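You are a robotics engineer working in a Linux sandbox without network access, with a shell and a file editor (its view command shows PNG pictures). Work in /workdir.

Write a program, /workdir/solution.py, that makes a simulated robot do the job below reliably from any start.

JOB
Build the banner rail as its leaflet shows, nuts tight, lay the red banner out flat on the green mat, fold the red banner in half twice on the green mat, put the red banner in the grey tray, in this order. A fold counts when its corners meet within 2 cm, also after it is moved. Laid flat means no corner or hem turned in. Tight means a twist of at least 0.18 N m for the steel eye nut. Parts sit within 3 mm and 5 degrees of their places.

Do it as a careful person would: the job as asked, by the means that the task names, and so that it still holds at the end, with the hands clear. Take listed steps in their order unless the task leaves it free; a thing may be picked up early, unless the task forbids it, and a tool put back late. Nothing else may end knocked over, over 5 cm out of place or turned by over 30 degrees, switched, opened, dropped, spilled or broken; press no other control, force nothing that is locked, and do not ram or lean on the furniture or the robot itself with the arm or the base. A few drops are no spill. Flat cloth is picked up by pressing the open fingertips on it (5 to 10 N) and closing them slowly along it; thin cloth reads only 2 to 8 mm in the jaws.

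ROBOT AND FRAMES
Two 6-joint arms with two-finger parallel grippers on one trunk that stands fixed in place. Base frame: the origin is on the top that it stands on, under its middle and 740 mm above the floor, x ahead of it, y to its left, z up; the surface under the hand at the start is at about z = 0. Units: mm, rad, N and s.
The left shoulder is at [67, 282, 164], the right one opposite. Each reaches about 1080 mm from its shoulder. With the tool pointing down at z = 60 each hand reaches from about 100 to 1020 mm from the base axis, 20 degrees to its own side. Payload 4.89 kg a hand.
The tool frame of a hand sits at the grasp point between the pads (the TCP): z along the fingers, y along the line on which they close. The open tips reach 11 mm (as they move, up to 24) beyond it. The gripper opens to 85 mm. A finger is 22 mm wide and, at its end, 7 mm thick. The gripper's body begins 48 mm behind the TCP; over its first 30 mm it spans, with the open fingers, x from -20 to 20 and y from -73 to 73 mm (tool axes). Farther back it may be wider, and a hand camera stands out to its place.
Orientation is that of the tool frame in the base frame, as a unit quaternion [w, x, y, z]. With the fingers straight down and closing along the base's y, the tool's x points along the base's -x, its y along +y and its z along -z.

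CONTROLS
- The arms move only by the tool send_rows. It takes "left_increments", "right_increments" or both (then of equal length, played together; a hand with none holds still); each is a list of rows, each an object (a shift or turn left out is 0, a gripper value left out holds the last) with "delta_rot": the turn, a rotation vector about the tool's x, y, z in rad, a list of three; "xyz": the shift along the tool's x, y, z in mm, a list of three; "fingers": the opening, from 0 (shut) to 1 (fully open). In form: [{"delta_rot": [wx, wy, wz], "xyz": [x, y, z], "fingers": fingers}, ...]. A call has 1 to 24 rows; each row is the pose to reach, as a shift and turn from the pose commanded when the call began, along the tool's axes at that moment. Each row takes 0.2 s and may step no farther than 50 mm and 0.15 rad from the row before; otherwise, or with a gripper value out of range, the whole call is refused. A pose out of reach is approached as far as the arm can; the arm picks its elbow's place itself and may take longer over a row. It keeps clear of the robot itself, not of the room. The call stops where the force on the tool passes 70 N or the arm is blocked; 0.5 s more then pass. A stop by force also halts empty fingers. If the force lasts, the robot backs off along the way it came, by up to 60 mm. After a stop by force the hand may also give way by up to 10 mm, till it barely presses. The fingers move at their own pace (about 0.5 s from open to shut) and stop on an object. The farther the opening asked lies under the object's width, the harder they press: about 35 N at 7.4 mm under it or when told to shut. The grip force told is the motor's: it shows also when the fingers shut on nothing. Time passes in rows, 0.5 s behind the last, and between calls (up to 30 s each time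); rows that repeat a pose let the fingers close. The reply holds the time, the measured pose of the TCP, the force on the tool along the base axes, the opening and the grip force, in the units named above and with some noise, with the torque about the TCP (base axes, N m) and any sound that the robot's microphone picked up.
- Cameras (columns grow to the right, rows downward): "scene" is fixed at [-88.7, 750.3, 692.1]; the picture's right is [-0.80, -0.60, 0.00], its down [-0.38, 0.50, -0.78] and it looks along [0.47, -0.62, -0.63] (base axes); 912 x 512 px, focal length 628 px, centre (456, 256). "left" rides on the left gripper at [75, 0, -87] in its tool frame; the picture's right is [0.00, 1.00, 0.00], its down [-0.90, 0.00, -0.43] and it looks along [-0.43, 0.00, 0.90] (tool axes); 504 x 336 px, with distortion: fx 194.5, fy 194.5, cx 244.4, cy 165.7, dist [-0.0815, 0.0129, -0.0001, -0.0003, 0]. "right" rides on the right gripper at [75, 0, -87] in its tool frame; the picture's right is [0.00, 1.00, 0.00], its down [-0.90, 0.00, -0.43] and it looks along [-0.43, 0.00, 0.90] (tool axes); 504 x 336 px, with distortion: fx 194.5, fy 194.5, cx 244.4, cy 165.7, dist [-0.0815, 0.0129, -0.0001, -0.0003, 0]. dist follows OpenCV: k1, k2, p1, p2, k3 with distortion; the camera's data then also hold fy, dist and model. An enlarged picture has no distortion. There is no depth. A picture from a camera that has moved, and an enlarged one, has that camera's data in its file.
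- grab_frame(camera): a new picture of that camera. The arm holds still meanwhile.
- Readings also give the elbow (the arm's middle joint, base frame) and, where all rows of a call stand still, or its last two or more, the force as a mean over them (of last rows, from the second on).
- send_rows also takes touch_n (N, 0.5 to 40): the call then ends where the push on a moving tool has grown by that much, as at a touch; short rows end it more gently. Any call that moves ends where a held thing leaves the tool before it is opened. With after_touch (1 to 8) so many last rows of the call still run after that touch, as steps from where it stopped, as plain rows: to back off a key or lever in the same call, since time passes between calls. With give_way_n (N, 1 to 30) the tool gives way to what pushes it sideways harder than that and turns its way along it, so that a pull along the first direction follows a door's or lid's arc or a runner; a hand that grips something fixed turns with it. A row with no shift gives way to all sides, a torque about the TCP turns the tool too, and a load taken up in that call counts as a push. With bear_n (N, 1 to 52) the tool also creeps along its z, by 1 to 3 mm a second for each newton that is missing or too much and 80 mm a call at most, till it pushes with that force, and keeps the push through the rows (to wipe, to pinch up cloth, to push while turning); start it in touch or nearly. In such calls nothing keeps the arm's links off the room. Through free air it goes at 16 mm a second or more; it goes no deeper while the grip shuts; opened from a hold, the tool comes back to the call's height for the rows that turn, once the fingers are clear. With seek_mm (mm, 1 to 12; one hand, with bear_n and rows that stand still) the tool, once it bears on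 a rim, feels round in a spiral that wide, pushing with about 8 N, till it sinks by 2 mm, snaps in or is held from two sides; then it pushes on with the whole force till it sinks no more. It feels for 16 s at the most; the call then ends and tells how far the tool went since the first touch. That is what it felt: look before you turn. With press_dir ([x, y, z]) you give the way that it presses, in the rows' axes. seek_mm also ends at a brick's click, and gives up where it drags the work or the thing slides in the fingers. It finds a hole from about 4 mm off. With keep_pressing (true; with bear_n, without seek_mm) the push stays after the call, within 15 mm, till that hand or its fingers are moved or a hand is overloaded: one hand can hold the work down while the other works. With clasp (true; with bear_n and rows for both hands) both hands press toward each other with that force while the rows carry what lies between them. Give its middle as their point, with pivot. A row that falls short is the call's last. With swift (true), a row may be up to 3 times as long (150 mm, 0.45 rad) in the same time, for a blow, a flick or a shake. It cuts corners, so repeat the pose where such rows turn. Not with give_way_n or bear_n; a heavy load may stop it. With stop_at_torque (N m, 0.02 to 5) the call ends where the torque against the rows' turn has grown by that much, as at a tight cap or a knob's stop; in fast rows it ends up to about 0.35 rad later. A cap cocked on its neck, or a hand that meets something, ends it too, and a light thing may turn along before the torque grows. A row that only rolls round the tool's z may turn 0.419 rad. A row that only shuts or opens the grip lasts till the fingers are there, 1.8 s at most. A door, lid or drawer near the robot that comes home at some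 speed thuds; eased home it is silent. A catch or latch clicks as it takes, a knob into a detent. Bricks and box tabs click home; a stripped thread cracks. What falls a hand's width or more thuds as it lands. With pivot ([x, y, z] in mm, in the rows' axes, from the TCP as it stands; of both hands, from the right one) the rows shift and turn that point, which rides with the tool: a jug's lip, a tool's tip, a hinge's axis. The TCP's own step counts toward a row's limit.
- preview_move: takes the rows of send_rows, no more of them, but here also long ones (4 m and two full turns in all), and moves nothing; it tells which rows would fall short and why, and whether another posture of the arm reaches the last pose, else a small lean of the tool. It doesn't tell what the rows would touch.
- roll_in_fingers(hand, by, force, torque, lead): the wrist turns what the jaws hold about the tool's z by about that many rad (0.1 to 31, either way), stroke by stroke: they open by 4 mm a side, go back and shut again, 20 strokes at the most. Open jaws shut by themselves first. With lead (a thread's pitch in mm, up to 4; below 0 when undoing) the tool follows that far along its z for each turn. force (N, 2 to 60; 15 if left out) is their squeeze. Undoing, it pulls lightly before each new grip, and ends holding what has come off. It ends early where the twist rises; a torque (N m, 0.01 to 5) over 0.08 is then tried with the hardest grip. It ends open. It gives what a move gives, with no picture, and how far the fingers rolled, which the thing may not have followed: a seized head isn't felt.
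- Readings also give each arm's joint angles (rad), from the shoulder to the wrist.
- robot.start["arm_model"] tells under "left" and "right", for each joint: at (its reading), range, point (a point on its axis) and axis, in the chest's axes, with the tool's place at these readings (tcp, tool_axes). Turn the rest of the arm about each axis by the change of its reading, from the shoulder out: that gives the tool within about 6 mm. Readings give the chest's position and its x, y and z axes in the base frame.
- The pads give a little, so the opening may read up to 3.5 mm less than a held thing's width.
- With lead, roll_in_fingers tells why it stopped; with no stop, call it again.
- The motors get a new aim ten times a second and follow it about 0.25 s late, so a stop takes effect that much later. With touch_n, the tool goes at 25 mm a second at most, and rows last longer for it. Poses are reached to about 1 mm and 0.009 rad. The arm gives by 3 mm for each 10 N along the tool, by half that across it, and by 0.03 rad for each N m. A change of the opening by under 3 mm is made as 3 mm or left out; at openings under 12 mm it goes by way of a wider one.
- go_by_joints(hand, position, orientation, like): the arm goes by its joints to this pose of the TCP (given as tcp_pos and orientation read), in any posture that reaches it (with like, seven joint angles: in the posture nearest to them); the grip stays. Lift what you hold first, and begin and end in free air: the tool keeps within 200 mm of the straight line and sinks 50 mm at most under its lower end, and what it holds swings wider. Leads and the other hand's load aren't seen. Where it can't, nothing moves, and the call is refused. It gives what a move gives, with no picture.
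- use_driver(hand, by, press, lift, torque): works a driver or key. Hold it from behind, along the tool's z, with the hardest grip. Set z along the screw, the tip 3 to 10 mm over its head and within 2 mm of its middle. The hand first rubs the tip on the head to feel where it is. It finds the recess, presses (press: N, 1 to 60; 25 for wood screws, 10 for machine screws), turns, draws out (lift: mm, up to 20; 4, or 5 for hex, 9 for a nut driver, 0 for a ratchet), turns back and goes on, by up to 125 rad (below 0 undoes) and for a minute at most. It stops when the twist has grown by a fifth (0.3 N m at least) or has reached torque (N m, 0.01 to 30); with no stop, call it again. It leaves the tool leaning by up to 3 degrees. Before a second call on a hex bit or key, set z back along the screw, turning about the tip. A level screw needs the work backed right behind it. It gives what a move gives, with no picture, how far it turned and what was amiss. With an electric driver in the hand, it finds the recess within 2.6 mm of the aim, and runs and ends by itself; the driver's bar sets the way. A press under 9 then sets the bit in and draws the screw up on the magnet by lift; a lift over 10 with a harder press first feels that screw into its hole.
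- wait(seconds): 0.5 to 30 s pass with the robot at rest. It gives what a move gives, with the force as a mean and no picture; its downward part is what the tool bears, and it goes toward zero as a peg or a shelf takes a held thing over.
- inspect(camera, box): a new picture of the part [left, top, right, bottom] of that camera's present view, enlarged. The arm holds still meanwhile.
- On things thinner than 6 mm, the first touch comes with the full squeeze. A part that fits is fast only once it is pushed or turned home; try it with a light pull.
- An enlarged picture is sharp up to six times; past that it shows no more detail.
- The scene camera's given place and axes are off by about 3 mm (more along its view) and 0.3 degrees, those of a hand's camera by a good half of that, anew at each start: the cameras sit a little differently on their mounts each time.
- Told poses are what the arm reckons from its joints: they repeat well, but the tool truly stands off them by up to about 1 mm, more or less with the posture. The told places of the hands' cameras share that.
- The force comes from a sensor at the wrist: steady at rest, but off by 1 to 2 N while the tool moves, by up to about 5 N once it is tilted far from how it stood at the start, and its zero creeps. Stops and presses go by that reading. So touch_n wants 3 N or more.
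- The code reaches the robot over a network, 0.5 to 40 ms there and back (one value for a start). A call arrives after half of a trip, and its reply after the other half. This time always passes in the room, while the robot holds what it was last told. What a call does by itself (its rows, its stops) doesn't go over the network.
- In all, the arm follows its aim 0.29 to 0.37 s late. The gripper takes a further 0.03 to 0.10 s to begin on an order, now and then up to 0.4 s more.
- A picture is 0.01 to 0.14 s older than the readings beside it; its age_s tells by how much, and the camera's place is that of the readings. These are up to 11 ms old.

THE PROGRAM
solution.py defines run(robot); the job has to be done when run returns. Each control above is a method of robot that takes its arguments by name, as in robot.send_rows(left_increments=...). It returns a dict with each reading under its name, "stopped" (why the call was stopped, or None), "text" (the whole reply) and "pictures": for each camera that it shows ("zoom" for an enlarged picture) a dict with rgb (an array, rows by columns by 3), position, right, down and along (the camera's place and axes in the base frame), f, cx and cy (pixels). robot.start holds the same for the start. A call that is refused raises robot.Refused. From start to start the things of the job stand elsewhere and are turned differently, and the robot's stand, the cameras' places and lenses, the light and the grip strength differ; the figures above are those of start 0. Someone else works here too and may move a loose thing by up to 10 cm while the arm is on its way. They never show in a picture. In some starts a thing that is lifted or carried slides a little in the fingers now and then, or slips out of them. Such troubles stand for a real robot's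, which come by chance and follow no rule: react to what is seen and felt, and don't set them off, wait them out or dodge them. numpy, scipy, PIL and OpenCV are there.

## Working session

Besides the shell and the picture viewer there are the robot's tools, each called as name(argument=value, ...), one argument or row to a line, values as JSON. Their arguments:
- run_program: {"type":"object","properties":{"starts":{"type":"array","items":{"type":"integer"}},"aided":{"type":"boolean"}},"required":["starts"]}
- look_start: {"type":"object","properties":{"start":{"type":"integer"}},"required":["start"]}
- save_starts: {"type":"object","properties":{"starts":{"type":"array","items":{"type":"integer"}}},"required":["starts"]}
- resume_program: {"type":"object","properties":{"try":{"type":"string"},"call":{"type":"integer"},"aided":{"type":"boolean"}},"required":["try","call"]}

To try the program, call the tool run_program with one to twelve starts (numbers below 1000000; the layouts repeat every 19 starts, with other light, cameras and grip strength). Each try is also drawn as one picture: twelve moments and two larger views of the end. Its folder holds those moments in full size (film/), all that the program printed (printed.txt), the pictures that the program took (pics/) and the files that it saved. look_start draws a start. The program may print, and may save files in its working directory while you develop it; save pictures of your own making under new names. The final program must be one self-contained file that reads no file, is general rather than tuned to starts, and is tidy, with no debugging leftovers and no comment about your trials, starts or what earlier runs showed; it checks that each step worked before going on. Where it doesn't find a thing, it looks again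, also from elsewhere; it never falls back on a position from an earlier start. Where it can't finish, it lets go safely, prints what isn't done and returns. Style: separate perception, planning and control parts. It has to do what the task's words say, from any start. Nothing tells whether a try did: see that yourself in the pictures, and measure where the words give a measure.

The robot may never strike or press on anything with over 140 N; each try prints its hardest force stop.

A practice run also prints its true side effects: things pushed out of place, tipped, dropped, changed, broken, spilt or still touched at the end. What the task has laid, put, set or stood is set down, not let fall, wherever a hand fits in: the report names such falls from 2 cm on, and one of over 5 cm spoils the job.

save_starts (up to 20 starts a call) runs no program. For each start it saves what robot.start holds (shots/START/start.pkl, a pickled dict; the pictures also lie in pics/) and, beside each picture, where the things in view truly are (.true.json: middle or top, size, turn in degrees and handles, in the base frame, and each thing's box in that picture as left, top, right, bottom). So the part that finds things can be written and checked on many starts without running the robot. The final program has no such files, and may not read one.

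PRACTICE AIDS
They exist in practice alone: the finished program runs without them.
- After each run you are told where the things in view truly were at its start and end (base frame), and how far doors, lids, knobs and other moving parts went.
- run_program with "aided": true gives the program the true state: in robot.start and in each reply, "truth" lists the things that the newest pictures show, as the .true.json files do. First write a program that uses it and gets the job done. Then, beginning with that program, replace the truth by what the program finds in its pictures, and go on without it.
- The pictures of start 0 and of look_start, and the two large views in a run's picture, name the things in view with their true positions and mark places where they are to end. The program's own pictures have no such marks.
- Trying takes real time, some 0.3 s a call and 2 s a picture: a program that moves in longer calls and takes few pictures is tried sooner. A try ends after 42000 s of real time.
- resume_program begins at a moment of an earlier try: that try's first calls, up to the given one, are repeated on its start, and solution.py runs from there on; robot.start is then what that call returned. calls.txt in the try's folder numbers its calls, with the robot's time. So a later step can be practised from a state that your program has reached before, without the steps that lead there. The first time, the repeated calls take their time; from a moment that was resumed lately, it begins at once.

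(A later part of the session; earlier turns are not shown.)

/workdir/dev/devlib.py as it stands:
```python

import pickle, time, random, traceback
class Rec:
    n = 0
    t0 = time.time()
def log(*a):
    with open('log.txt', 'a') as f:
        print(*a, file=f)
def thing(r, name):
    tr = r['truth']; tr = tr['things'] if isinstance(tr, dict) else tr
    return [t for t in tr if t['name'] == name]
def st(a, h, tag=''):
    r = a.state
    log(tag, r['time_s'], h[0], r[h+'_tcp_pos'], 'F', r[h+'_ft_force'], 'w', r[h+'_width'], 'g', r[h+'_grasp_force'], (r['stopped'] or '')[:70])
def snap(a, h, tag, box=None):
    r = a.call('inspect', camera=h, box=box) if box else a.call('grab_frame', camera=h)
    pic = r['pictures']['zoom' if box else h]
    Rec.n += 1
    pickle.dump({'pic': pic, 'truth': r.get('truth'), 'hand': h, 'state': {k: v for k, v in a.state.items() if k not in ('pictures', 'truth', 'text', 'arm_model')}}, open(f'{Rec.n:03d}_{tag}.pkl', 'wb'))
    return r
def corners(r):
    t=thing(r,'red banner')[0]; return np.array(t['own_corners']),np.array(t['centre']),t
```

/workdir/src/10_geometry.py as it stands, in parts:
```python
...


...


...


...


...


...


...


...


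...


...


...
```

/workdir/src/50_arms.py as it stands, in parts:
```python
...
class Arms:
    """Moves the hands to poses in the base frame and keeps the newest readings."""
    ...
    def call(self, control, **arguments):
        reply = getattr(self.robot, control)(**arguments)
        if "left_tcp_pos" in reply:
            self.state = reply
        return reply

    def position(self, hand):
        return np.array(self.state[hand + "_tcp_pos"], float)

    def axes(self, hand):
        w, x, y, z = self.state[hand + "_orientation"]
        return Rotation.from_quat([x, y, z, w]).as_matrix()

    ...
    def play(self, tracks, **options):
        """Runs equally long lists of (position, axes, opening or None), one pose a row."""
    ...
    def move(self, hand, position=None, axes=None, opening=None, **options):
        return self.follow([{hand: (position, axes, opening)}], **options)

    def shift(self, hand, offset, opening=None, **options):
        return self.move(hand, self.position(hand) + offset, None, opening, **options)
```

```bash
cd /workdir
python3 - <<'EOF'
import re
p='/workdir/src/10_geometry.py'; s=open(p).read()
s+='''

# The arms: base axes, the side on which the wrist is set off, and link lengths.
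ARM_BASE = {"left": vec(60, 420), "right": vec(60, -420)}
WRIST_SIDE = {"left": -1.0, "right": 1.0}
WRIST_OFFSET, WRIST_TO_TCP = 133.0, 242.0


def finger_reach(opening):
    """How far the fingertips stand beyond the TCP."""
    return 24.0 - 13.0 * (opening / 85.0) ** 2.5


def arm_heading(hand, position, axes=TOOL_DOWN):
    """The direction in which the arm's plane points when its hand has this pose."""
    wrist = (position - WRIST_TO_TCP * axes[:, 2])[:2] - ARM_BASE[hand]
    return heading(wrist) - WRIST_SIDE[hand] * math.asin(min(1.0, WRIST_OFFSET / norm(wrist)))


def split_yaw(axes):
    """Returns yaw and lean (a rotation vector) with axes = Rz(yaw) turn(lean) TOOL_DOWN."""
    _, _, z, w = Rotation.from_matrix(axes @ TOOL_DOWN).as_quat()
    yaw = wrap(2 * math.atan2(z, w))
    return yaw, rotvec_of(turn([0, 0, -yaw]) @ axes @ TOOL_DOWN)


def wrist_roll(hand, position, axes):
    return wrap(split_yaw(axes)[0] - arm_heading(hand, position, axes))


def swing_path(hand, start, end, count=12):
    """Poses between two poses that circle the arm's base and keep the wrist within its range."""
    ends = []
    for p, r in (start, end):
        offset = p[:2] - ARM_BASE[hand]
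        bearing = wrap(heading(offset) + WRIST_SIDE[hand] * 0.6) - WRIST_SIDE[hand] * 0.6
        facing = bearing + wrap(arm_heading(hand, p, r) - bearing)
        ends.append(np.r_[bearing, norm(offset), p[2], facing + wrist_roll(hand, p, r), split_yaw(r)[1]])
    poses = []
    for k in range(1, count + 1):
        v = ends[0] + (ends[1] - ends[0]) * k / count
        poses.append((at_height(ARM_BASE[hand] + v[1] * direction(v[0]), v[2]),
                      turn([0, 0, v[3]]) @ turn(v[4:]) @ TOOL_DOWN))
    return poses
'''
open(p,'w').write(s)
p='/workdir/src/50_arms.py'; s=open(p).read()
s+='''
    def travel(self, goals, clearance=0.0, step=90.0, swing=0.3, opening=None):
        """Takes hands to {hand: (position, axes)} in arcs, no lower than clearance on the way."""
        routes = {}
        for hand, (p1, r1) in goals.items():
            p0, r0 = self.position(hand), self.axes(hand)
            start, end = at_height(p0, max(p0[2], clearance)), at_height(p1, max(p1[2], clearance))
            routes[hand] = [(p0, r0), (start, r0)] + swing_path(hand, (start, r0), (end, r1)) + [(p1, r1)]
        costs = {hand: np.cumsum([0.0] + [
            max(norm(b[0] - a[0]) / step, norm(rotvec_of(a[1].T @ b[1])) / swing, 1e-4)
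            for a, b in zip(route, route[1:])]) for hand, route in routes.items()}
        count = math.ceil(max(cost[-1] for cost in costs.values()) + 0.8)
        shares = np.cumsum([0.6] + [1.0] * (count - 2) + [0.6])[:count]
        tracks = {}
        for hand, route in routes.items():
            marks = np.interp(shares / shares[-1] * costs[hand][-1], costs[hand], np.arange(len(route)))
            tracks[hand] = []
            for mark in marks:
                k = min(int(mark), len(route) - 2)
                (p0, r0), (p1, r1), part = route[k], route[k + 1], mark - k
                tracks[hand].append((p0 + (p1 - p0) * part, r0 @ turn(rotvec_of(r0.T @ r1) * part), opening))
        return self.play(tracks, **({"swift": True} if step > 48 or swing > 0.145 else {}))

    def can_follow(self, hand, poses):
        p0, r0 = self.position(hand), self.axes(hand)
        rows = [{"xyz": (r0.T @ (p - p0)).tolist(), "delta_rot": rotvec_of(r0.T @ r).tolist()} for p, r in poses]
        return self.call("preview_move", **{hand + "_increments": rows})["text"].startswith("every row")
'''
open(p,'w').write(s)
EOF
cat >> dev/devlib.py <<'EOF'
def zoomat(a,h,P,half,tag):
    R=a.axes(h); d=R.T@(np.array(P,float)-a.position(h))-CAMERA_AT
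    z=d@CAMERA_ALONG; x,y=d[1]/z,(d@vec(-0.903,0,-0.43))/z; s=1-0.0815*(x*x+y*y)+0.0129*(x*x+y*y)**2
    u=244.4+194.5*x*s; v=165.7+194.5*y*s; w=194.5*half/z
    return snap(a,h,tag,[max(0,u-1.5*w),max(0,v-w),min(504,u+1.5*w),min(336,v+w)])
def guarded(go):
    def run(robot):
        try: go(robot)
        except Exception: log(traceback.format_exc())
        log('real',time.time()-Rec.t0)
    return run
EOF
cat > dev/e6.py <<'EOF'
PARK=(at_height(ARM_BASE['left']+380*direction(2.25),400),tool(2.25))
def over(p,yaw,h=150,pitch=0.0):
    R=tool(yaw,pitch); return (np.array(p,float)+UP*h+np.r_[direction(yaw)*35,0],R)
def pick(a,h,p,R,op,tag,half=30):
    a.travel({h:(p+UP*60,R)},130,opening=op); st(a,h,'hover '+tag)
    zoomat(a,h,p-UP*18,half,'hover_'+tag)
    a.move(h,p,R,step=30); st(a,h,'down')
    a.move(h,opening=0); st(a,h,'shut')
    zoomat(a,h,p-UP*18,half,'shut_'+tag)
    a.shift(h,UP*60); st(a,h,'up')
def tr(a,name): return [(t['centre'],t['yaw'],t['tilt']) for t in thing(a.state,name)]
def go(robot):
    a=Arms(robot)
    a.travel({'left':PARK,'right':(vec(400,0,340),tool(0))},340); st(a,'left','park'); log(a.state['left_joint angles'])
    seen={}
    for k,p in enumerate((vec(420,270,300),vec(170,260,300))):
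        a.travel({'right':(p,tool(0))},300); st(a,'right','survey')
        r=snap(a,'right',f'sv{k}')
        r=snap(a,'right',f'sv{k}z',[150,0,420,185])
    a.travel({'right':(vec(250,250,330),tool(0))},300)
    r=snap(a,'right','all')
    rail=np.array(thing(r,'banner rail')[0]['centre']); studs=[at_height(rail+vec(s*120,0,0),51) for s in (-1,1)]
    strip=thing(r,'black clamp strip')[0]; sp=[np.array(t['centre']) for t in thing(r,'white nylon spacer')]; nuts=thing(r,'steel eye nut')
    log(sp,[(t['centre'],t['yaw']) for t in nuts])
    for s in studs:
        a.travel({'right':(s+vec(35,0,60),tool(0))},110); zoomat(a,'right',s,30,'stud')
    p=at_height(strip['centre'],25.5); y=wrap(math.radians(strip['yaw']),math.pi)
    for s in (-1,1):
        q=at_height(p[:2]+direction(y)*120*s,9)
        a.travel({'right':(q+vec(35,0,100),tool(0))},110); zoomat(a,'right',q,30,'hole')
    pick(a,'right',p,tool(y),50,'strip',45)
    a.travel({'right':(at_height(rail,75),tool(0))},90,step=45); a.move('right',at_height(rail,72),tool(0)); snap(a,'right','stripover')
    a.move('right',at_height(rail,38),touch_n=6); st(a,'right','stripdown'); log(tr(a,'black clamp strip'))
    if a.position('right')[2]>55:
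        r=a.call('send_rows',right_increments=[{}]*4,bear_n=10,seek_mm=3); st(a,'right','seek'); log(r['text'].split('time_s')[0],r['text'].split('chest axes')[1][60:])
        a.move('right',at_height(a.position('right'),38),touch_n=6); st(a,'right','stripdown')
    a.move('right',opening=50); a.shift('right',UP*70); log(tr(a,'black clamp strip'))
    sp.sort(key=lambda p:norm(p[:2]-ARM_BASE['right']))
    for p,s in zip(sp,studs):
        pick(a,'right',at_height(p,25.5),tool(0.8),40,'spacer')
        a.travel({'right':(at_height(s,72),tool(0.8))},90,step=60); a.move('right',at_height(s,70),tool(0.8)); zoomat(a,'right',s,30,'spover')
        a.move('right',at_height(s,50),touch_n=5); st(a,'right','spdown'); 
        if a.position('right')[2]>63:
            r=a.call('send_rows',right_increments=[{}]*4,bear_n=10,seek_mm=3); st(a,'right','seek'); log(r['text'].split('time_s')[0],r['text'].split('chest axes')[1][60:])
        a.move('right',opening=40); a.shift('right',UP*70); r=zoomat(a,'right',s,30,'spdone'); log(tr(a,'white nylon spacer'))
    # nut by hand-over: right picks, left takes
    nuts.sort(key=lambda t:norm(np.array(t['centre'][:2])-ARM_BASE['right']))
    t=nuts[0]; y=math.radians(t['yaw']-90); p=at_height(np.array(t['centre'][:2])-direction(y)*20.5,26.5)
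    flip=abs(wrap(y-arm_heading('right',p)))>2.8
    pick(a,'right',p,tool(y+math.pi*flip),44,'nut',35)
    R1=a.axes('right'); ax=R1.T@vec(math.cos(y)*0.956,math.sin(y)*0.956,-0.292); ring=R1.T@(np.array(t['centre'])+R1@ax*4.5-p)
    P=vec(380,0,260); Rr=tool(math.pi/2,-0.93) if not flip else tool(-math.pi/2,0.93)
    A=Rr@ax; z2=-A; x2=vec(-1,0,0); x2=unit(x2-z2*(x2@z2)); Rl=np.c_[x2,np.cross(z2,x2),z2]
    a.travel({'right':(P-Rr@ring,Rr)},200); st(a,'right','present')
    a.travel({'left':(P+A*80,Rl)},300,opening=30); st(a,'left','pre'); zoomat(a,'left',P,35,'ho_pre'); zoomat(a,'right',P,45,'ho_r')
    log(tr(a,'steel eye nut'))
    a.move('left',P+A*16,Rl,step=25); st(a,'left','in'); log('want',P+A*16); zoomat(a,'left',P,35,'ho_in')
    a.move('left',opening=0); st(a,'left','shut'); st(a,'right','shut')
    a.move('right',opening=45); a.shift('right',-Rr[:,2]*60); zoomat(a,'right',P,45,'ho_after'); zoomat(a,'left',P,30,'ho_after')
    S=vec(rail[0]-60,rail[1]-95,3)
    a.travel({'right':(vec(380,-250,300),tool(0)),'left':(S+UP*50,tool(0))},200); 
    a.move('left',S+UP*30,touch_n=4); st(a,'left','stand'); a.move('left',opening=45); a.shift('left',UP*70); zoomat(a,'left',S+UP*15,35,'stood'); log(tr(a,'steel eye nut'))
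    a.travel({'left':PARK},300)
    t=min(thing(a.state,'steel eye nut'),key=lambda t:t['tilt']); y=math.radians(t['yaw']); y=wrap(y-2.5,math.pi)+2.5
    p=at_height(t['centre'],3+41)
    pick(a,'right',p,tool(y),45,'upnut',35)
    s=studs[0]; y=arm_heading('right',s)+2.0
    a.travel({'right':(at_height(s,51+41+6),tool(y))},120,step=60); a.move('right',at_height(s,51+41+4),tool(y)); zoomat(a,'right',s,30,'nutover')
    a.move('right',at_height(s,80),touch_n=5); st(a,'right','nutdown'); log(tr(a,'steel eye nut'))
    for k in range(18):
        r=a.call('send_rows',right_increments=[{'delta_rot':[0,0,math.pi*i/8],'xyz':[0,0,0.5*i/8]} for i in range(1,9)],stop_at_torque=0.3)
        st(a,'right','turn'); log(a.state['right_ft_torque'],tr(a,'steel eye nut')[:2])
        if r['stopped']: log(r['text'].split('time_s')[0]); break
        a.call('send_rows',right_increments=[{'fingers':0.5}]+[{'delta_rot':[0,0,-math.pi*i/8]} for i in range(1,9)]+[{'delta_rot':[0,0,-math.pi],'fingers':0}]); st(a,'right','regrip')
    a.move('right',opening=45); a.shift('right',UP*70); zoomat(a,'right',s,35,'nutdone'); log(tr(a,'steel eye nut'))
run=guarded(go)
EOF
cat src/10_geometry.py src/50_arms.py dev/devlib.py dev/e6.py > solution.py; python3 -c "
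import solution as s, numpy as np
for p,r in s.swing_path('left',(s.vec(469,307,340),s.tool(0)),s.PARK): print(p.round(),round(s.split_yaw(r)[0],2),round(s.arm_heading('left',p,r),2))
"
```

```text
[480. 395. 345.] 0.19 0.26
[472. 482. 350.] 0.38 0.48
[447. 566. 355.] 0.56 0.69
[405. 641. 360.] 0.75 0.9
[348. 706. 365.] 0.94 1.11
[281. 756. 370.] 1.12 1.33
[204. 791. 375.] 1.31 1.54
[123. 810. 380.] 1.5 1.75
[ 41. 811. 385.] 1.69 1.97
[-39. 794. 390.] 1.88 2.18
[-114.  762.  395.] 2.06 2.39
[-179.  716.  400.] 2.25 2.61
```

run_program(
  starts=[0,12,13,5],
  aided=true,
)

```text
start 0: the program ran to its end; ended at 230 s after 129 calls; force stops 0; side effects: none; picture: runs/009_start0/film.png
truly, at the start (base frame, mm): black clamp strip middle [348.0, 297.0, 5.0], turned 1.0 degrees; white nylon spacer middle [368.0, 423.0, 5.0], turned 15.0 degrees; steel eye nut middle [274.0, 437.0, 8.0], turned 161.0 degrees; steel eye nut middle [389.0, 364.0, 8.0], turned 29.0 degrees; red banner middle [347.0, -36.0, 23.0], its own corners [[218.0, -102.0, 4.0], [331.0, -54.0, 4.0], [498.0, -105.0, 4.0], [369.0, 24.0, 39.0]], 24% lying open; green mat top [372.0, -100.0, 3.0], turned -90.0 degrees; grey tray top [327.0, -535.0, 4.0], turned -103.0 degrees; banner rail leaflet middle [644.0, 200.0, 133.0], turned -90.0 degrees; banner rail middle [372.0, 235.0, 29.0], turned 0.0 degrees
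truly, at the end (base frame, mm): black clamp strip middle [370.0, 235.0, 29.0], turned 0.0 degrees; white nylon spacer middle [121.0, 293.0, 5.0], turned 81.0 degrees; white nylon spacer middle [500.0, 238.0, 38.0], turned 22.0 degrees; steel eye nut middle [274.0, 437.0, 8.0], turned 161.0 degrees; steel eye nut middle [238.0, 301.0, 8.0], turned -91.0 degrees; red banner middle [347.0, -36.0, 23.0], its own corners [[218.0, -102.0, 4.0], [331.0, -54.0, 4.0], [498.0, -105.0, 4.0], [369.0, 24.0, 39.0]], 24% lying open; green mat top [372.0, -100.0, 3.0], turned -90.0 degrees; banner rail middle [371.0, 235.0, 29.0], turned 0.0 degrees; banner rail leaflet middle [644.0, 200.0, 133.0], turned -90.0 degrees

start 12: the program ran to its end; ended at 226 s after 129 calls; force stops 0; side effects: none; picture: runs/009_start12/film.png
truly, at the start (base frame, mm): black clamp strip middle [364.0, 271.0, 5.0], turned -1.0 degrees; white nylon spacer middle [446.0, 372.0, 5.0], turned 63.0 degrees; white nylon spacer middle [176.0, 391.0, 5.0], turned -85.0 degrees; steel eye nut middle [37.0, 172.0, 8.0], turned -7.0 degrees; steel eye nut middle [375.0, 348.0, 8.0], turned 125.0 degrees; red banner middle [367.0, -94.0, 25.0], its own corners [[288.0, -198.0, 4.0], [391.0, -157.0, 4.0], [525.0, -120.0, 6.0], [369.0, -22.0, 29.0]], 23% lying open; green mat top [372.0, -150.0, 3.0], turned -90.0 degrees; grey tray top [401.0, -581.0, 4.0], turned -84.0 degrees; banner rail leaflet middle [644.0, 150.0, 133.0], turned -90.0 degrees; banner rail middle [372.0, 185.0, 29.0], turned 0.0 degrees
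truly, at the end (base frame, mm): black clamp strip middle [371.0, 185.0, 29.0], turned 0.0 degrees; white nylon spacer middle [374.0, 428.0, 5.0], turned 60.0 degrees; white nylon spacer middle [176.0, 391.0, 5.0], turned -85.0 degrees; steel eye nut middle [263.0, 71.0, 11.0], turned 104.0 degrees; steel eye nut middle [375.0, 348.0, 8.0], turned 125.0 degrees; red banner middle [367.0, -94.0, 25.0], its own corners [[288.0, -198.0, 4.0], [391.0, -157.0, 4.0], [525.0, -120.0, 6.0], [369.0, -22.0, 29.0]], 23% lying open; green mat top [372.0, -150.0, 3.0], turned -90.0 degrees; grey tray top [401.0, -581.0, 4.0], turned -84.0 degrees; banner rail middle [372.0, 185.0, 29.0], turned 0.0 degrees; banner rail leaflet middle [644.0, 150.0, 133.0], turned -90.0 degrees

start 13: the program ran to its end; ended at 169 s after 114 calls; force stops 0; side effects: none; picture: runs/009_start13/film.png
truly, at the start (base frame, mm): black clamp strip middle [297.0, 254.0, 5.0], turned 179.0 degrees; white nylon spacer middle [365.0, 319.0, 5.0], turned 155.0 degrees; white nylon spacer middle [40.0, 226.0, 5.0], turned -77.0 degrees; steel eye nut middle [259.0, 411.0, 8.0], turned 128.0 degrees; steel eye nut middle [90.0, 282.0, 8.0], turned 79.0 degrees; red banner middle [314.0, -169.0, 24.0], its own corners [[216.0, -249.0, 4.0], [309.0, -219.0, 4.0], [466.0, -239.0, 4.0], [333.0, -106.0, 39.0]], 24% lying open; green mat top [322.0, -150.0, 3.0], turned -90.0 degrees; grey tray top [319.0, -582.0, 4.0], turned -82.0 degrees; banner rail leaflet middle [594.0, 150.0, 133.0], turned -90.0 degrees; banner rail middle [322.0, 185.0, 29.0], turned 0.0 degrees
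truly, at the end (base frame, mm): black clamp strip middle [321.0, 185.0, 29.0], turned -180.0 degrees; white nylon spacer middle [453.0, 189.0, 38.0], turned 163.0 degrees; white nylon spacer middle [196.0, 175.0, 38.0], turned -60.0 degrees; steel eye nut middle [205.0, 369.0, 8.0], turned -50.0 degrees; steel eye nut middle [90.0, 282.0, 8.0], turned 79.0 degrees; red banner middle [314.0, -169.0, 24.0], its own corners [[216.0, -249.0, 4.0], [309.0, -219.0, 4.0], [466.0, -239.0, 4.0], [333.0, -106.0, 39.0]], 24% lying open; green mat top [322.0, -150.0, 3.0], turned -90.0 degrees; grey tray top [319.0, -582.0, 4.0], turned -82.0 degrees; banner rail middle [322.0, 185.0, 29.0], turned 0.0 degrees; banner rail leaflet middle [594.0, 150.0, 133.0], turned -90.0 degrees

start 5: the program ran to its end; ended at 252 s after 129 calls; force stops 0; side effects: none; picture: runs/009_start5/film.png
truly, at the start (base frame, mm): black clamp strip middle [384.0, 306.0, 5.0], turned 0.0 degrees; white nylon spacer middle [284.0, 445.0, 5.0], turned 137.0 degrees; white nylon spacer middle [442.0, 401.0, 5.0], turned 87.0 degrees; steel eye nut middle [171.0, 362.0, 8.0], turned -104.0 degrees; steel eye nut middle [281.0, 382.0, 8.0], turned -63.0 degrees; red banner middle [353.0, -125.0, 26.0], its own corners [[233.0, -179.0, 4.0], [344.0, -186.0, 4.0], [462.0, -229.0, 18.0], [304.0, -120.0, 53.0]], 21% lying open; green mat top [372.0, -100.0, 3.0], turned -90.0 degrees; grey tray top [332.0, -533.0, 4.0], turned -93.0 degrees; banner rail leaflet middle [648.0, 210.0, 133.0], turned -90.0 degrees; banner rail middle [372.0, 235.0, 29.0], turned 0.0 degrees
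truly, at the end (base frame, mm): black clamp strip middle [372.0, 234.0, 29.0], turned 0.0 degrees; white nylon spacer middle [142.0, 165.0, 9.0], turned 148.0 degrees; white nylon spacer middle [542.0, 246.0, 5.0], turned -1.0 degrees; steel eye nut middle [256.0, 235.0, 61.0], turned 177.0 degrees; steel eye nut middle [281.0, 382.0, 8.0], turned -63.0 degrees; red banner middle [353.0, -125.0, 26.0], its own corners [[233.0, -179.0, 4.0], [344.0, -186.0, 4.0], [462.0, -229.0, 18.0], [304.0, -120.0, 53.0]], 21% lying open; green mat top [372.0, -100.0, 3.0], turned -90.0 degrees; grey tray top [332.0, -533.0, 4.0], turned -93.0 degrees; banner rail middle [371.0, 235.0, 29.0], turned 0.0 degrees; banner rail leaflet middle [648.0, 210.0, 133.0], turned -90.0 degrees
```

```bash
cd /workdir; cut -c1-190 runs/009_start12/log.txt | grep -vE "^(down|up|hover|survey)" | head -75
```

```text
park 4.0 l [-178.8, 716.6, 400.1] F [0.9, 0.3, -0.8] w 85.1 g 0.0 
[-2.606, -0.309, 0.0, 1.691, 1.386, 1.573, -0.356]
[array([446., 372.,   5.]), array([176., 391.,   5.])] [([37.0, 172.0, 8.0], -7.0), ([375.0, 348.0, 8.0], 125.0)]
shut 21.1 r [364.1, 270.7, 25.5] F [-0.4, 0.2, 0.0] w 27.9 g 31.7 
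stripdown 26.1 r [371.7, 185.0, 49.4] F [-0.4, 0.0, 0.6] w 27.9 g 32.2 stopped in row 1 (right hand): the force on the tool changed by as muc
[([371.0, 185.0, 29.0], 0.0, 0)]
[([371.0, 185.0, 29.0], 0.0, 0)]
shut 31.5 r [201.2, 372.2, 127.9] F [0.0, 0.3, 0.0] w 0.0 g 24.0 
spdown 35.9 r [252.5, 185.1, 74.9] F [0.0, 0.3, 0.4] w 0.0 g 24.0 stopped in row 1 (right hand): the force on the tool changed by as muc
seek 53.0 r [250.6, 183.1, 75.0] F [5.0, -4.0, 8.4] w 0.0 g 24.5 
 , 1.0]]
[([446.0, 372.0, 5.0], 63.0, 0), ([176.0, 391.0, 5.0], -85.0, 0)]
shut 59.3 r [445.7, 372.1, 24.9] F [-0.2, 0.0, -0.1] w 0.0 g 25.9 
spdown 63.7 r [490.8, 184.8, 75.0] F [-0.6, -0.6, 1.3] w 0.0 g 26.2 stopped in row 1 (right hand): the force on the tool changed by as muc
seek 80.9 r [493.8, 187.5, 75.0] F [-2.2, 1.3, 6.8] w 0.0 g 25.8 
 
[([374.0, 428.0, 5.0], 60.0, 0), ([176.0, 391.0, 5.0], -85.0, 0)]
shut 87.4 r [40.1, 192.5, 26.2] F [0.0, -0.4, 0.3] w 21.7 g 31.3 
present 91.6 r [379.6, -31.5, 251.8] F [-0.5, -3.1, 1.5] w 21.7 g 31.6 
pre 96.2 l [380.6, 64.6, 306.1] F [3.2, 4.1, -1.1] w 30.0 g 0.0 
[([380.0, -4.0, 258.0], -176.0, 54), ([375.0, 348.0, 8.0], 125.0, 107)]
in 97.5 l [379.5, 11.8, 269.6] F [3.6, 3.9, -1.3] w 30.0 g 0.0 
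want [380.00942675  12.94287522 269.39558897]
shut 98.7 l [379.5, 12.1, 269.7] F [3.2, 4.4, -1.0] w 6.1 g 30.7 
shut 98.7 r [380.0, -30.7, 251.6] F [-0.3, -4.0, 1.4] w 21.7 g 31.5 
stand 104.1 l [311.8, 90.0, 42.5] F [0.6, 0.8, 0.2] w 6.1 g 30.6 stopped in row 1 (left hand): the force on the tool changed by as much
[([313.0, 90.0, 23.0], 180.0, 0), ([375.0, 348.0, 8.0], 125.0, 107)]
shut 115.1 r [313.2, 90.1, 44.6] F [-0.5, 0.1, 0.2] w 6.1 g 30.7 
nutdown 119.4 r [252.6, 184.6, 92.3] F [-0.6, 0.1, 0.5] w 6.1 g 30.4 stopped in row 1 (right hand): the force on the tool changed by as muc
[([252.0, 184.0, 71.0], 174.0, 0), ([375.0, 348.0, 8.0], 125.0, 107)]
turn 121.5 r [252.5, 184.8, 92.3] F [-0.6, 0.2, 0.2] w 6.1 g 31.0 
[-0.01, -0.09, -0.01] [([253.0, 185.0, 71.0], -5.0, 0), ([375.0, 348.0, 8.0], 125.0, 107)]
regrip 124.9 r [252.7, 185.0, 92.1] F [-0.5, -0.1, 0.0] w 0.0 g 25.1 
turn 127.1 r [252.5, 185.1, 91.5] F [-0.2, -0.1, 0.1] w 0.0 g 25.2 
[0.01, -0.03, 0.0] [([263.0, 71.0, 11.0], 104.0, 106), ([375.0, 348.0, 8.0], 125.0, 107)]
regrip 131.1 r [252.5, 185.2, 91.2] F [-0.2, 0.0, -0.8] w 0.0 g 25.5 
turn 133.3 r [252.4, 185.2, 91.2] F [-0.3, 0.3, -0.2] w 0.0 g 25.9 
[-0.03, -0.05, 0.0] [([263.0, 71.0, 11.0], 104.0, 106), ([375.0, 348.0, 8.0], 125.0, 107)]
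regrip 137.1 r [252.2, 185.1, 90.8] F [-0.5, -0.1, -0.2] w 0.0 g 23.0 
turn 139.3 r [252.2, 185.1, 90.6] F [-0.4, 0.0, -0.3] w 0.0 g 22.7 
[-0.01, -0.07, 0.01] [([263.0, 71.0, 11.0], 104.0, 106), ([375.0, 348.0, 8.0], 125.0, 107)]
regrip 143.2 r [252.2, 185.2, 90.3] F [-0.8, 0.1, -0.1] w 0.0 g 25.8 
turn 145.4 r [252.4, 185.0, 90.1] F [-0.3, 0.1, -0.3] w 0.0 g 26.6 
[-0.03, -0.04, 0.0] [([263.0, 71.0, 11.0], 104.0, 106), ([375.0, 348.0, 8.0], 125.0, 107)]
regrip 149.2 r [252.4, 184.9, 89.6] F [-0.5, -0.2, -0.4] w 0.0 g 17.2 
turn 151.4 r [252.0, 184.9, 89.2] F [-0.3, 0.0, -0.4] w 0.0 g 17.2 
[-0.01, -0.05, 0.0] [([263.0, 71.0, 11.0], 104.0, 106), ([375.0, 348.0, 8.0], 125.0, 107)]
regrip 155.2 r [252.0, 184.9, 88.9] F [-0.4, -0.1, -0.2] w 0.0 g 18.6 
turn 157.4 r [252.0, 184.8, 88.6] F [-0.6, 0.3, -0.1] w 0.0 g 18.1 
[-0.05, -0.09, 0.01] [([263.0, 71.0, 11.0], 104.0, 106), ([375.0, 348.0, 8.0], 125.0, 107)]
regrip 160.8 r [252.0, 184.8, 89.1] F [-0.4, 0.0, -0.2] w 0.0 g 24.4 
turn 162.9 r [252.0, 184.7, 88.8] F [-0.5, 0.2, -0.5] w 0.0 g 24.4 
[-0.04, -0.07, -0.01] [([263.0, 71.0, 11.0], 104.0, 106), ([375.0, 348.0, 8.0], 125.0, 107)]
regrip 166.5 r [252.4, 184.8, 88.4] F [-0.4, -0.3, -0.2] w 0.0 g 26.2 
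turn 168.7 r [252.4, 184.7, 88.0] F [-0.4, -0.3, -0.2] w 0.0 g 26.1 
[0.03, -0.06, 0.0] [([263.0, 71.0, 11.0], 104.0, 106), ([375.0, 348.0, 8.0], 125.0, 107)]
regrip 172.3 r [252.6, 184.7, 87.7] F [-0.5, -0.2, -0.1] w 0.0 g 25.5 
turn 174.5 r [252.4, 184.8, 87.4] F [-0.4, -0.3, 0.1] w 0.0 g 25.7 
[0.04, -0.05, 0.0] [([263.0, 71.0, 11.0], 104.0, 106), ([375.0, 348.0, 8.0], 125.0, 107)]
regrip 178.1 r [252.2, 184.8, 87.5] F [0.0, -0.2, -0.1] w 0.0 g 23.0 
turn 180.3 r [252.2, 184.8, 87.1] F [-0.5, -0.3, -0.4] w 0.0 g 23.5 
[0.03, -0.06, 0.02] [([263.0, 71.0, 11.0], 104.0, 106), ([375.0, 348.0, 8.0], 125.0, 107)]
regrip 183.7 r [252.4, 184.8, 86.6] F [-0.4, -0.2, -0.1] w 0.0 g 26.2 
turn 185.8 r [252.3, 184.8, 86.1] F [-0.5, 0.1, -0.3] w 0.0 g 25.9 
[-0.01, -0.08, 0.0] [([263.0, 71.0, 11.0], 104.0, 106), ([375.0, 348.0, 8.0], 125.0, 107)]
regrip 189.4 r [252.3, 184.9, 86.8] F [-0.3, 0.0, -0.3] w 0.0 g 25.6 
turn 191.6 r [252.2, 184.9, 86.0] F [-0.4, 0.0, -0.6] w 0.0 g 25.2 
[-0.01, -0.06, 0.0] [([263.0, 71.0, 11.0], 104.0, 106), ([375.0, 348.0, 8.0], 125.0, 107)]
regrip 195.2 r [252.4, 184.9, 85.8] F [-0.2, 0.1, -0.3] w 0.0 g 25.4 
turn 197.4 r [252.1, 184.8, 85.3] F [-0.4, 0.4, -0.1] w 0.0 g 25.1 
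[-0.04, -0.04, -0.01] [([263.0, 71.0, 11.0], 104.0, 106), ([375.0, 348.0, 8.0], 125.0, 107)]
regrip 201.2 r [252.1, 185.0, 85.7] F [-0.6, 0.3, 0.1] w 0.0 g 26.0 
turn 203.4 r [252.0, 184.8, 85.1] F [-0.6, 0.6, -0.4] w 0.0 g 25.8 
[-0.1, -0.07, -0.01] [([263.0, 71.0, 11.0], 104.0, 106), ([375.0, 348.0, 8.0], 125.0, 107)]
regrip 206.8 r [252.1, 184.9, 84.9] F [-0.5, 0.2, -0.3] w 0.0 g 24.4 
```

```bash
cd /workdir && ls && ls src dev runs && cat src/10_geometry.py
```

```text
dev
pics
runs
shots
solution.py
src
start0
view
dev:
base0.py
devlib.py
e2.py
e3.py
e4.py
e5.py
e6.py
pk.py
sheet.py

runs:
002_start0
003_start0
004_start0
004_start1
004_start4
005_start0
005_start1
005_start14
005_start18
005_start2
005_start4
006_start0
006_start1
006_start14
006_start18
006_start2
006_start3
006_start4
006_start5
006_start6
006_start7
006_start8
006_start9
007_start0
008_start0
009_start0
009_start12
009_start13
009_start5

src:
10_geometry.py
50_arms.py
import math

import cv2
import numpy as np
from scipy import ndimage, optimize
from scipy.spatial.transform import Rotation

# ======================================================================================
# Geometry
# ======================================================================================

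UP = np.array([0.0, 0.0, 1.0])
TOOL_DOWN = np.diag([-1.0, 1.0, -1.0])
CAMERA_AT = np.array([75.0, 0.0, -87.0])
CAMERA_ALONG = np.array([-0.43, 0.0, 0.903])
CAMERA_PITCH = 0.444
HANDS = ("left", "right")


class Failed(Exception):
    """A step could not be completed."""


def vec(*values):
    return np.array(values, float)


def unit(v):
    v = np.asarray(v, float)
    return v / max(np.linalg.norm(v), 1e-9)


def norm(v):
    return float(np.linalg.norm(v))


def at_height(p, z):
    return vec(p[0], p[1], z)


def heading(v):
    return math.atan2(v[1], v[0])


def direction(angle):
    return vec(math.cos(angle), math.sin(angle))


def across(v):
    return vec(-v[1], v[0])


def wrap(angle, period=2 * math.pi):
    return (angle + period / 2) % period - period / 2


def turn(rotvec):
    return Rotation.from_rotvec(rotvec).as_matrix()


def rotvec_of(matrix):
    return Rotation.from_matrix(matrix).as_rotvec()


def tool(yaw=0.0, pitch=0.0):
    """Tool axes, fingers down. The camera faces along yaw; pitch > 0 leans the hand that way."""
    return turn([0, 0, yaw]) @ turn([0, pitch, 0]) @ TOOL_DOWN


def other(hand):
    return "right" if hand == "left" else "left"



# The arms: base axes, the side on which the wrist is set off, and link lengths.
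ARM_BASE = {"left": vec(60, 420), "right": vec(60, -420)}
WRIST_SIDE = {"left": -1.0, "right": 1.0}
WRIST_OFFSET, WRIST_TO_TCP = 133.0, 242.0


def finger_reach(opening):
    """How far the fingertips stand beyond the TCP."""
    return 24.0 - 13.0 * (opening / 85.0) ** 2.5


def arm_heading(hand, position, axes=TOOL_DOWN):
    """The direction in which the arm's plane points when its hand has this pose."""
    wrist = (position - WRIST_TO_TCP * axes[:, 2])[:2] - ARM_BASE[hand]
    return heading(wrist) - WRIST_SIDE[hand] * math.asin(min(1.0, WRIST_OFFSET / norm(wrist)))


def split_yaw(axes):
    """Returns yaw and lean (a rotation vector) with axes = Rz(yaw) turn(lean) TOOL_DOWN."""
    _, _, z, w = Rotation.from_matrix(axes @ TOOL_DOWN).as_quat()
    yaw = wrap(2 * math.atan2(z, w))
    return yaw, rotvec_of(turn([0, 0, -yaw]) @ axes @ TOOL_DOWN)


def wrist_roll(hand, position, axes):
    return wrap(split_yaw(axes)[0] - arm_heading(hand, position, axes))


def swing_path(hand, start, end, count=12):
    """Poses between two poses that circle the arm's base and keep the wrist within its range."""
    ends = []
    for p, r in (start, end):
        offset = p[:2] - ARM_BASE[hand]
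        bearing = wrap(heading(offset) + WRIST_SIDE[hand] * 0.6) - WRIST_SIDE[hand] * 0.6
        facing = bearing + wrap(arm_heading(hand, p, r) - bearing)
        ends.append(np.r_[bearing, norm(offset), p[2], facing + wrist_roll(hand, p, r), split_yaw(r)[1]])
    poses = []
    for k in range(1, count + 1):
        v = ends[0] + (ends[1] - ends[0]) * k / count
        poses.append((at_height(ARM_BASE[hand] + v[1] * direction(v[0]), v[2]),
                      turn([0, 0, v[3]]) @ turn(v[4:]) @ TOOL_DOWN))
    return poses
```

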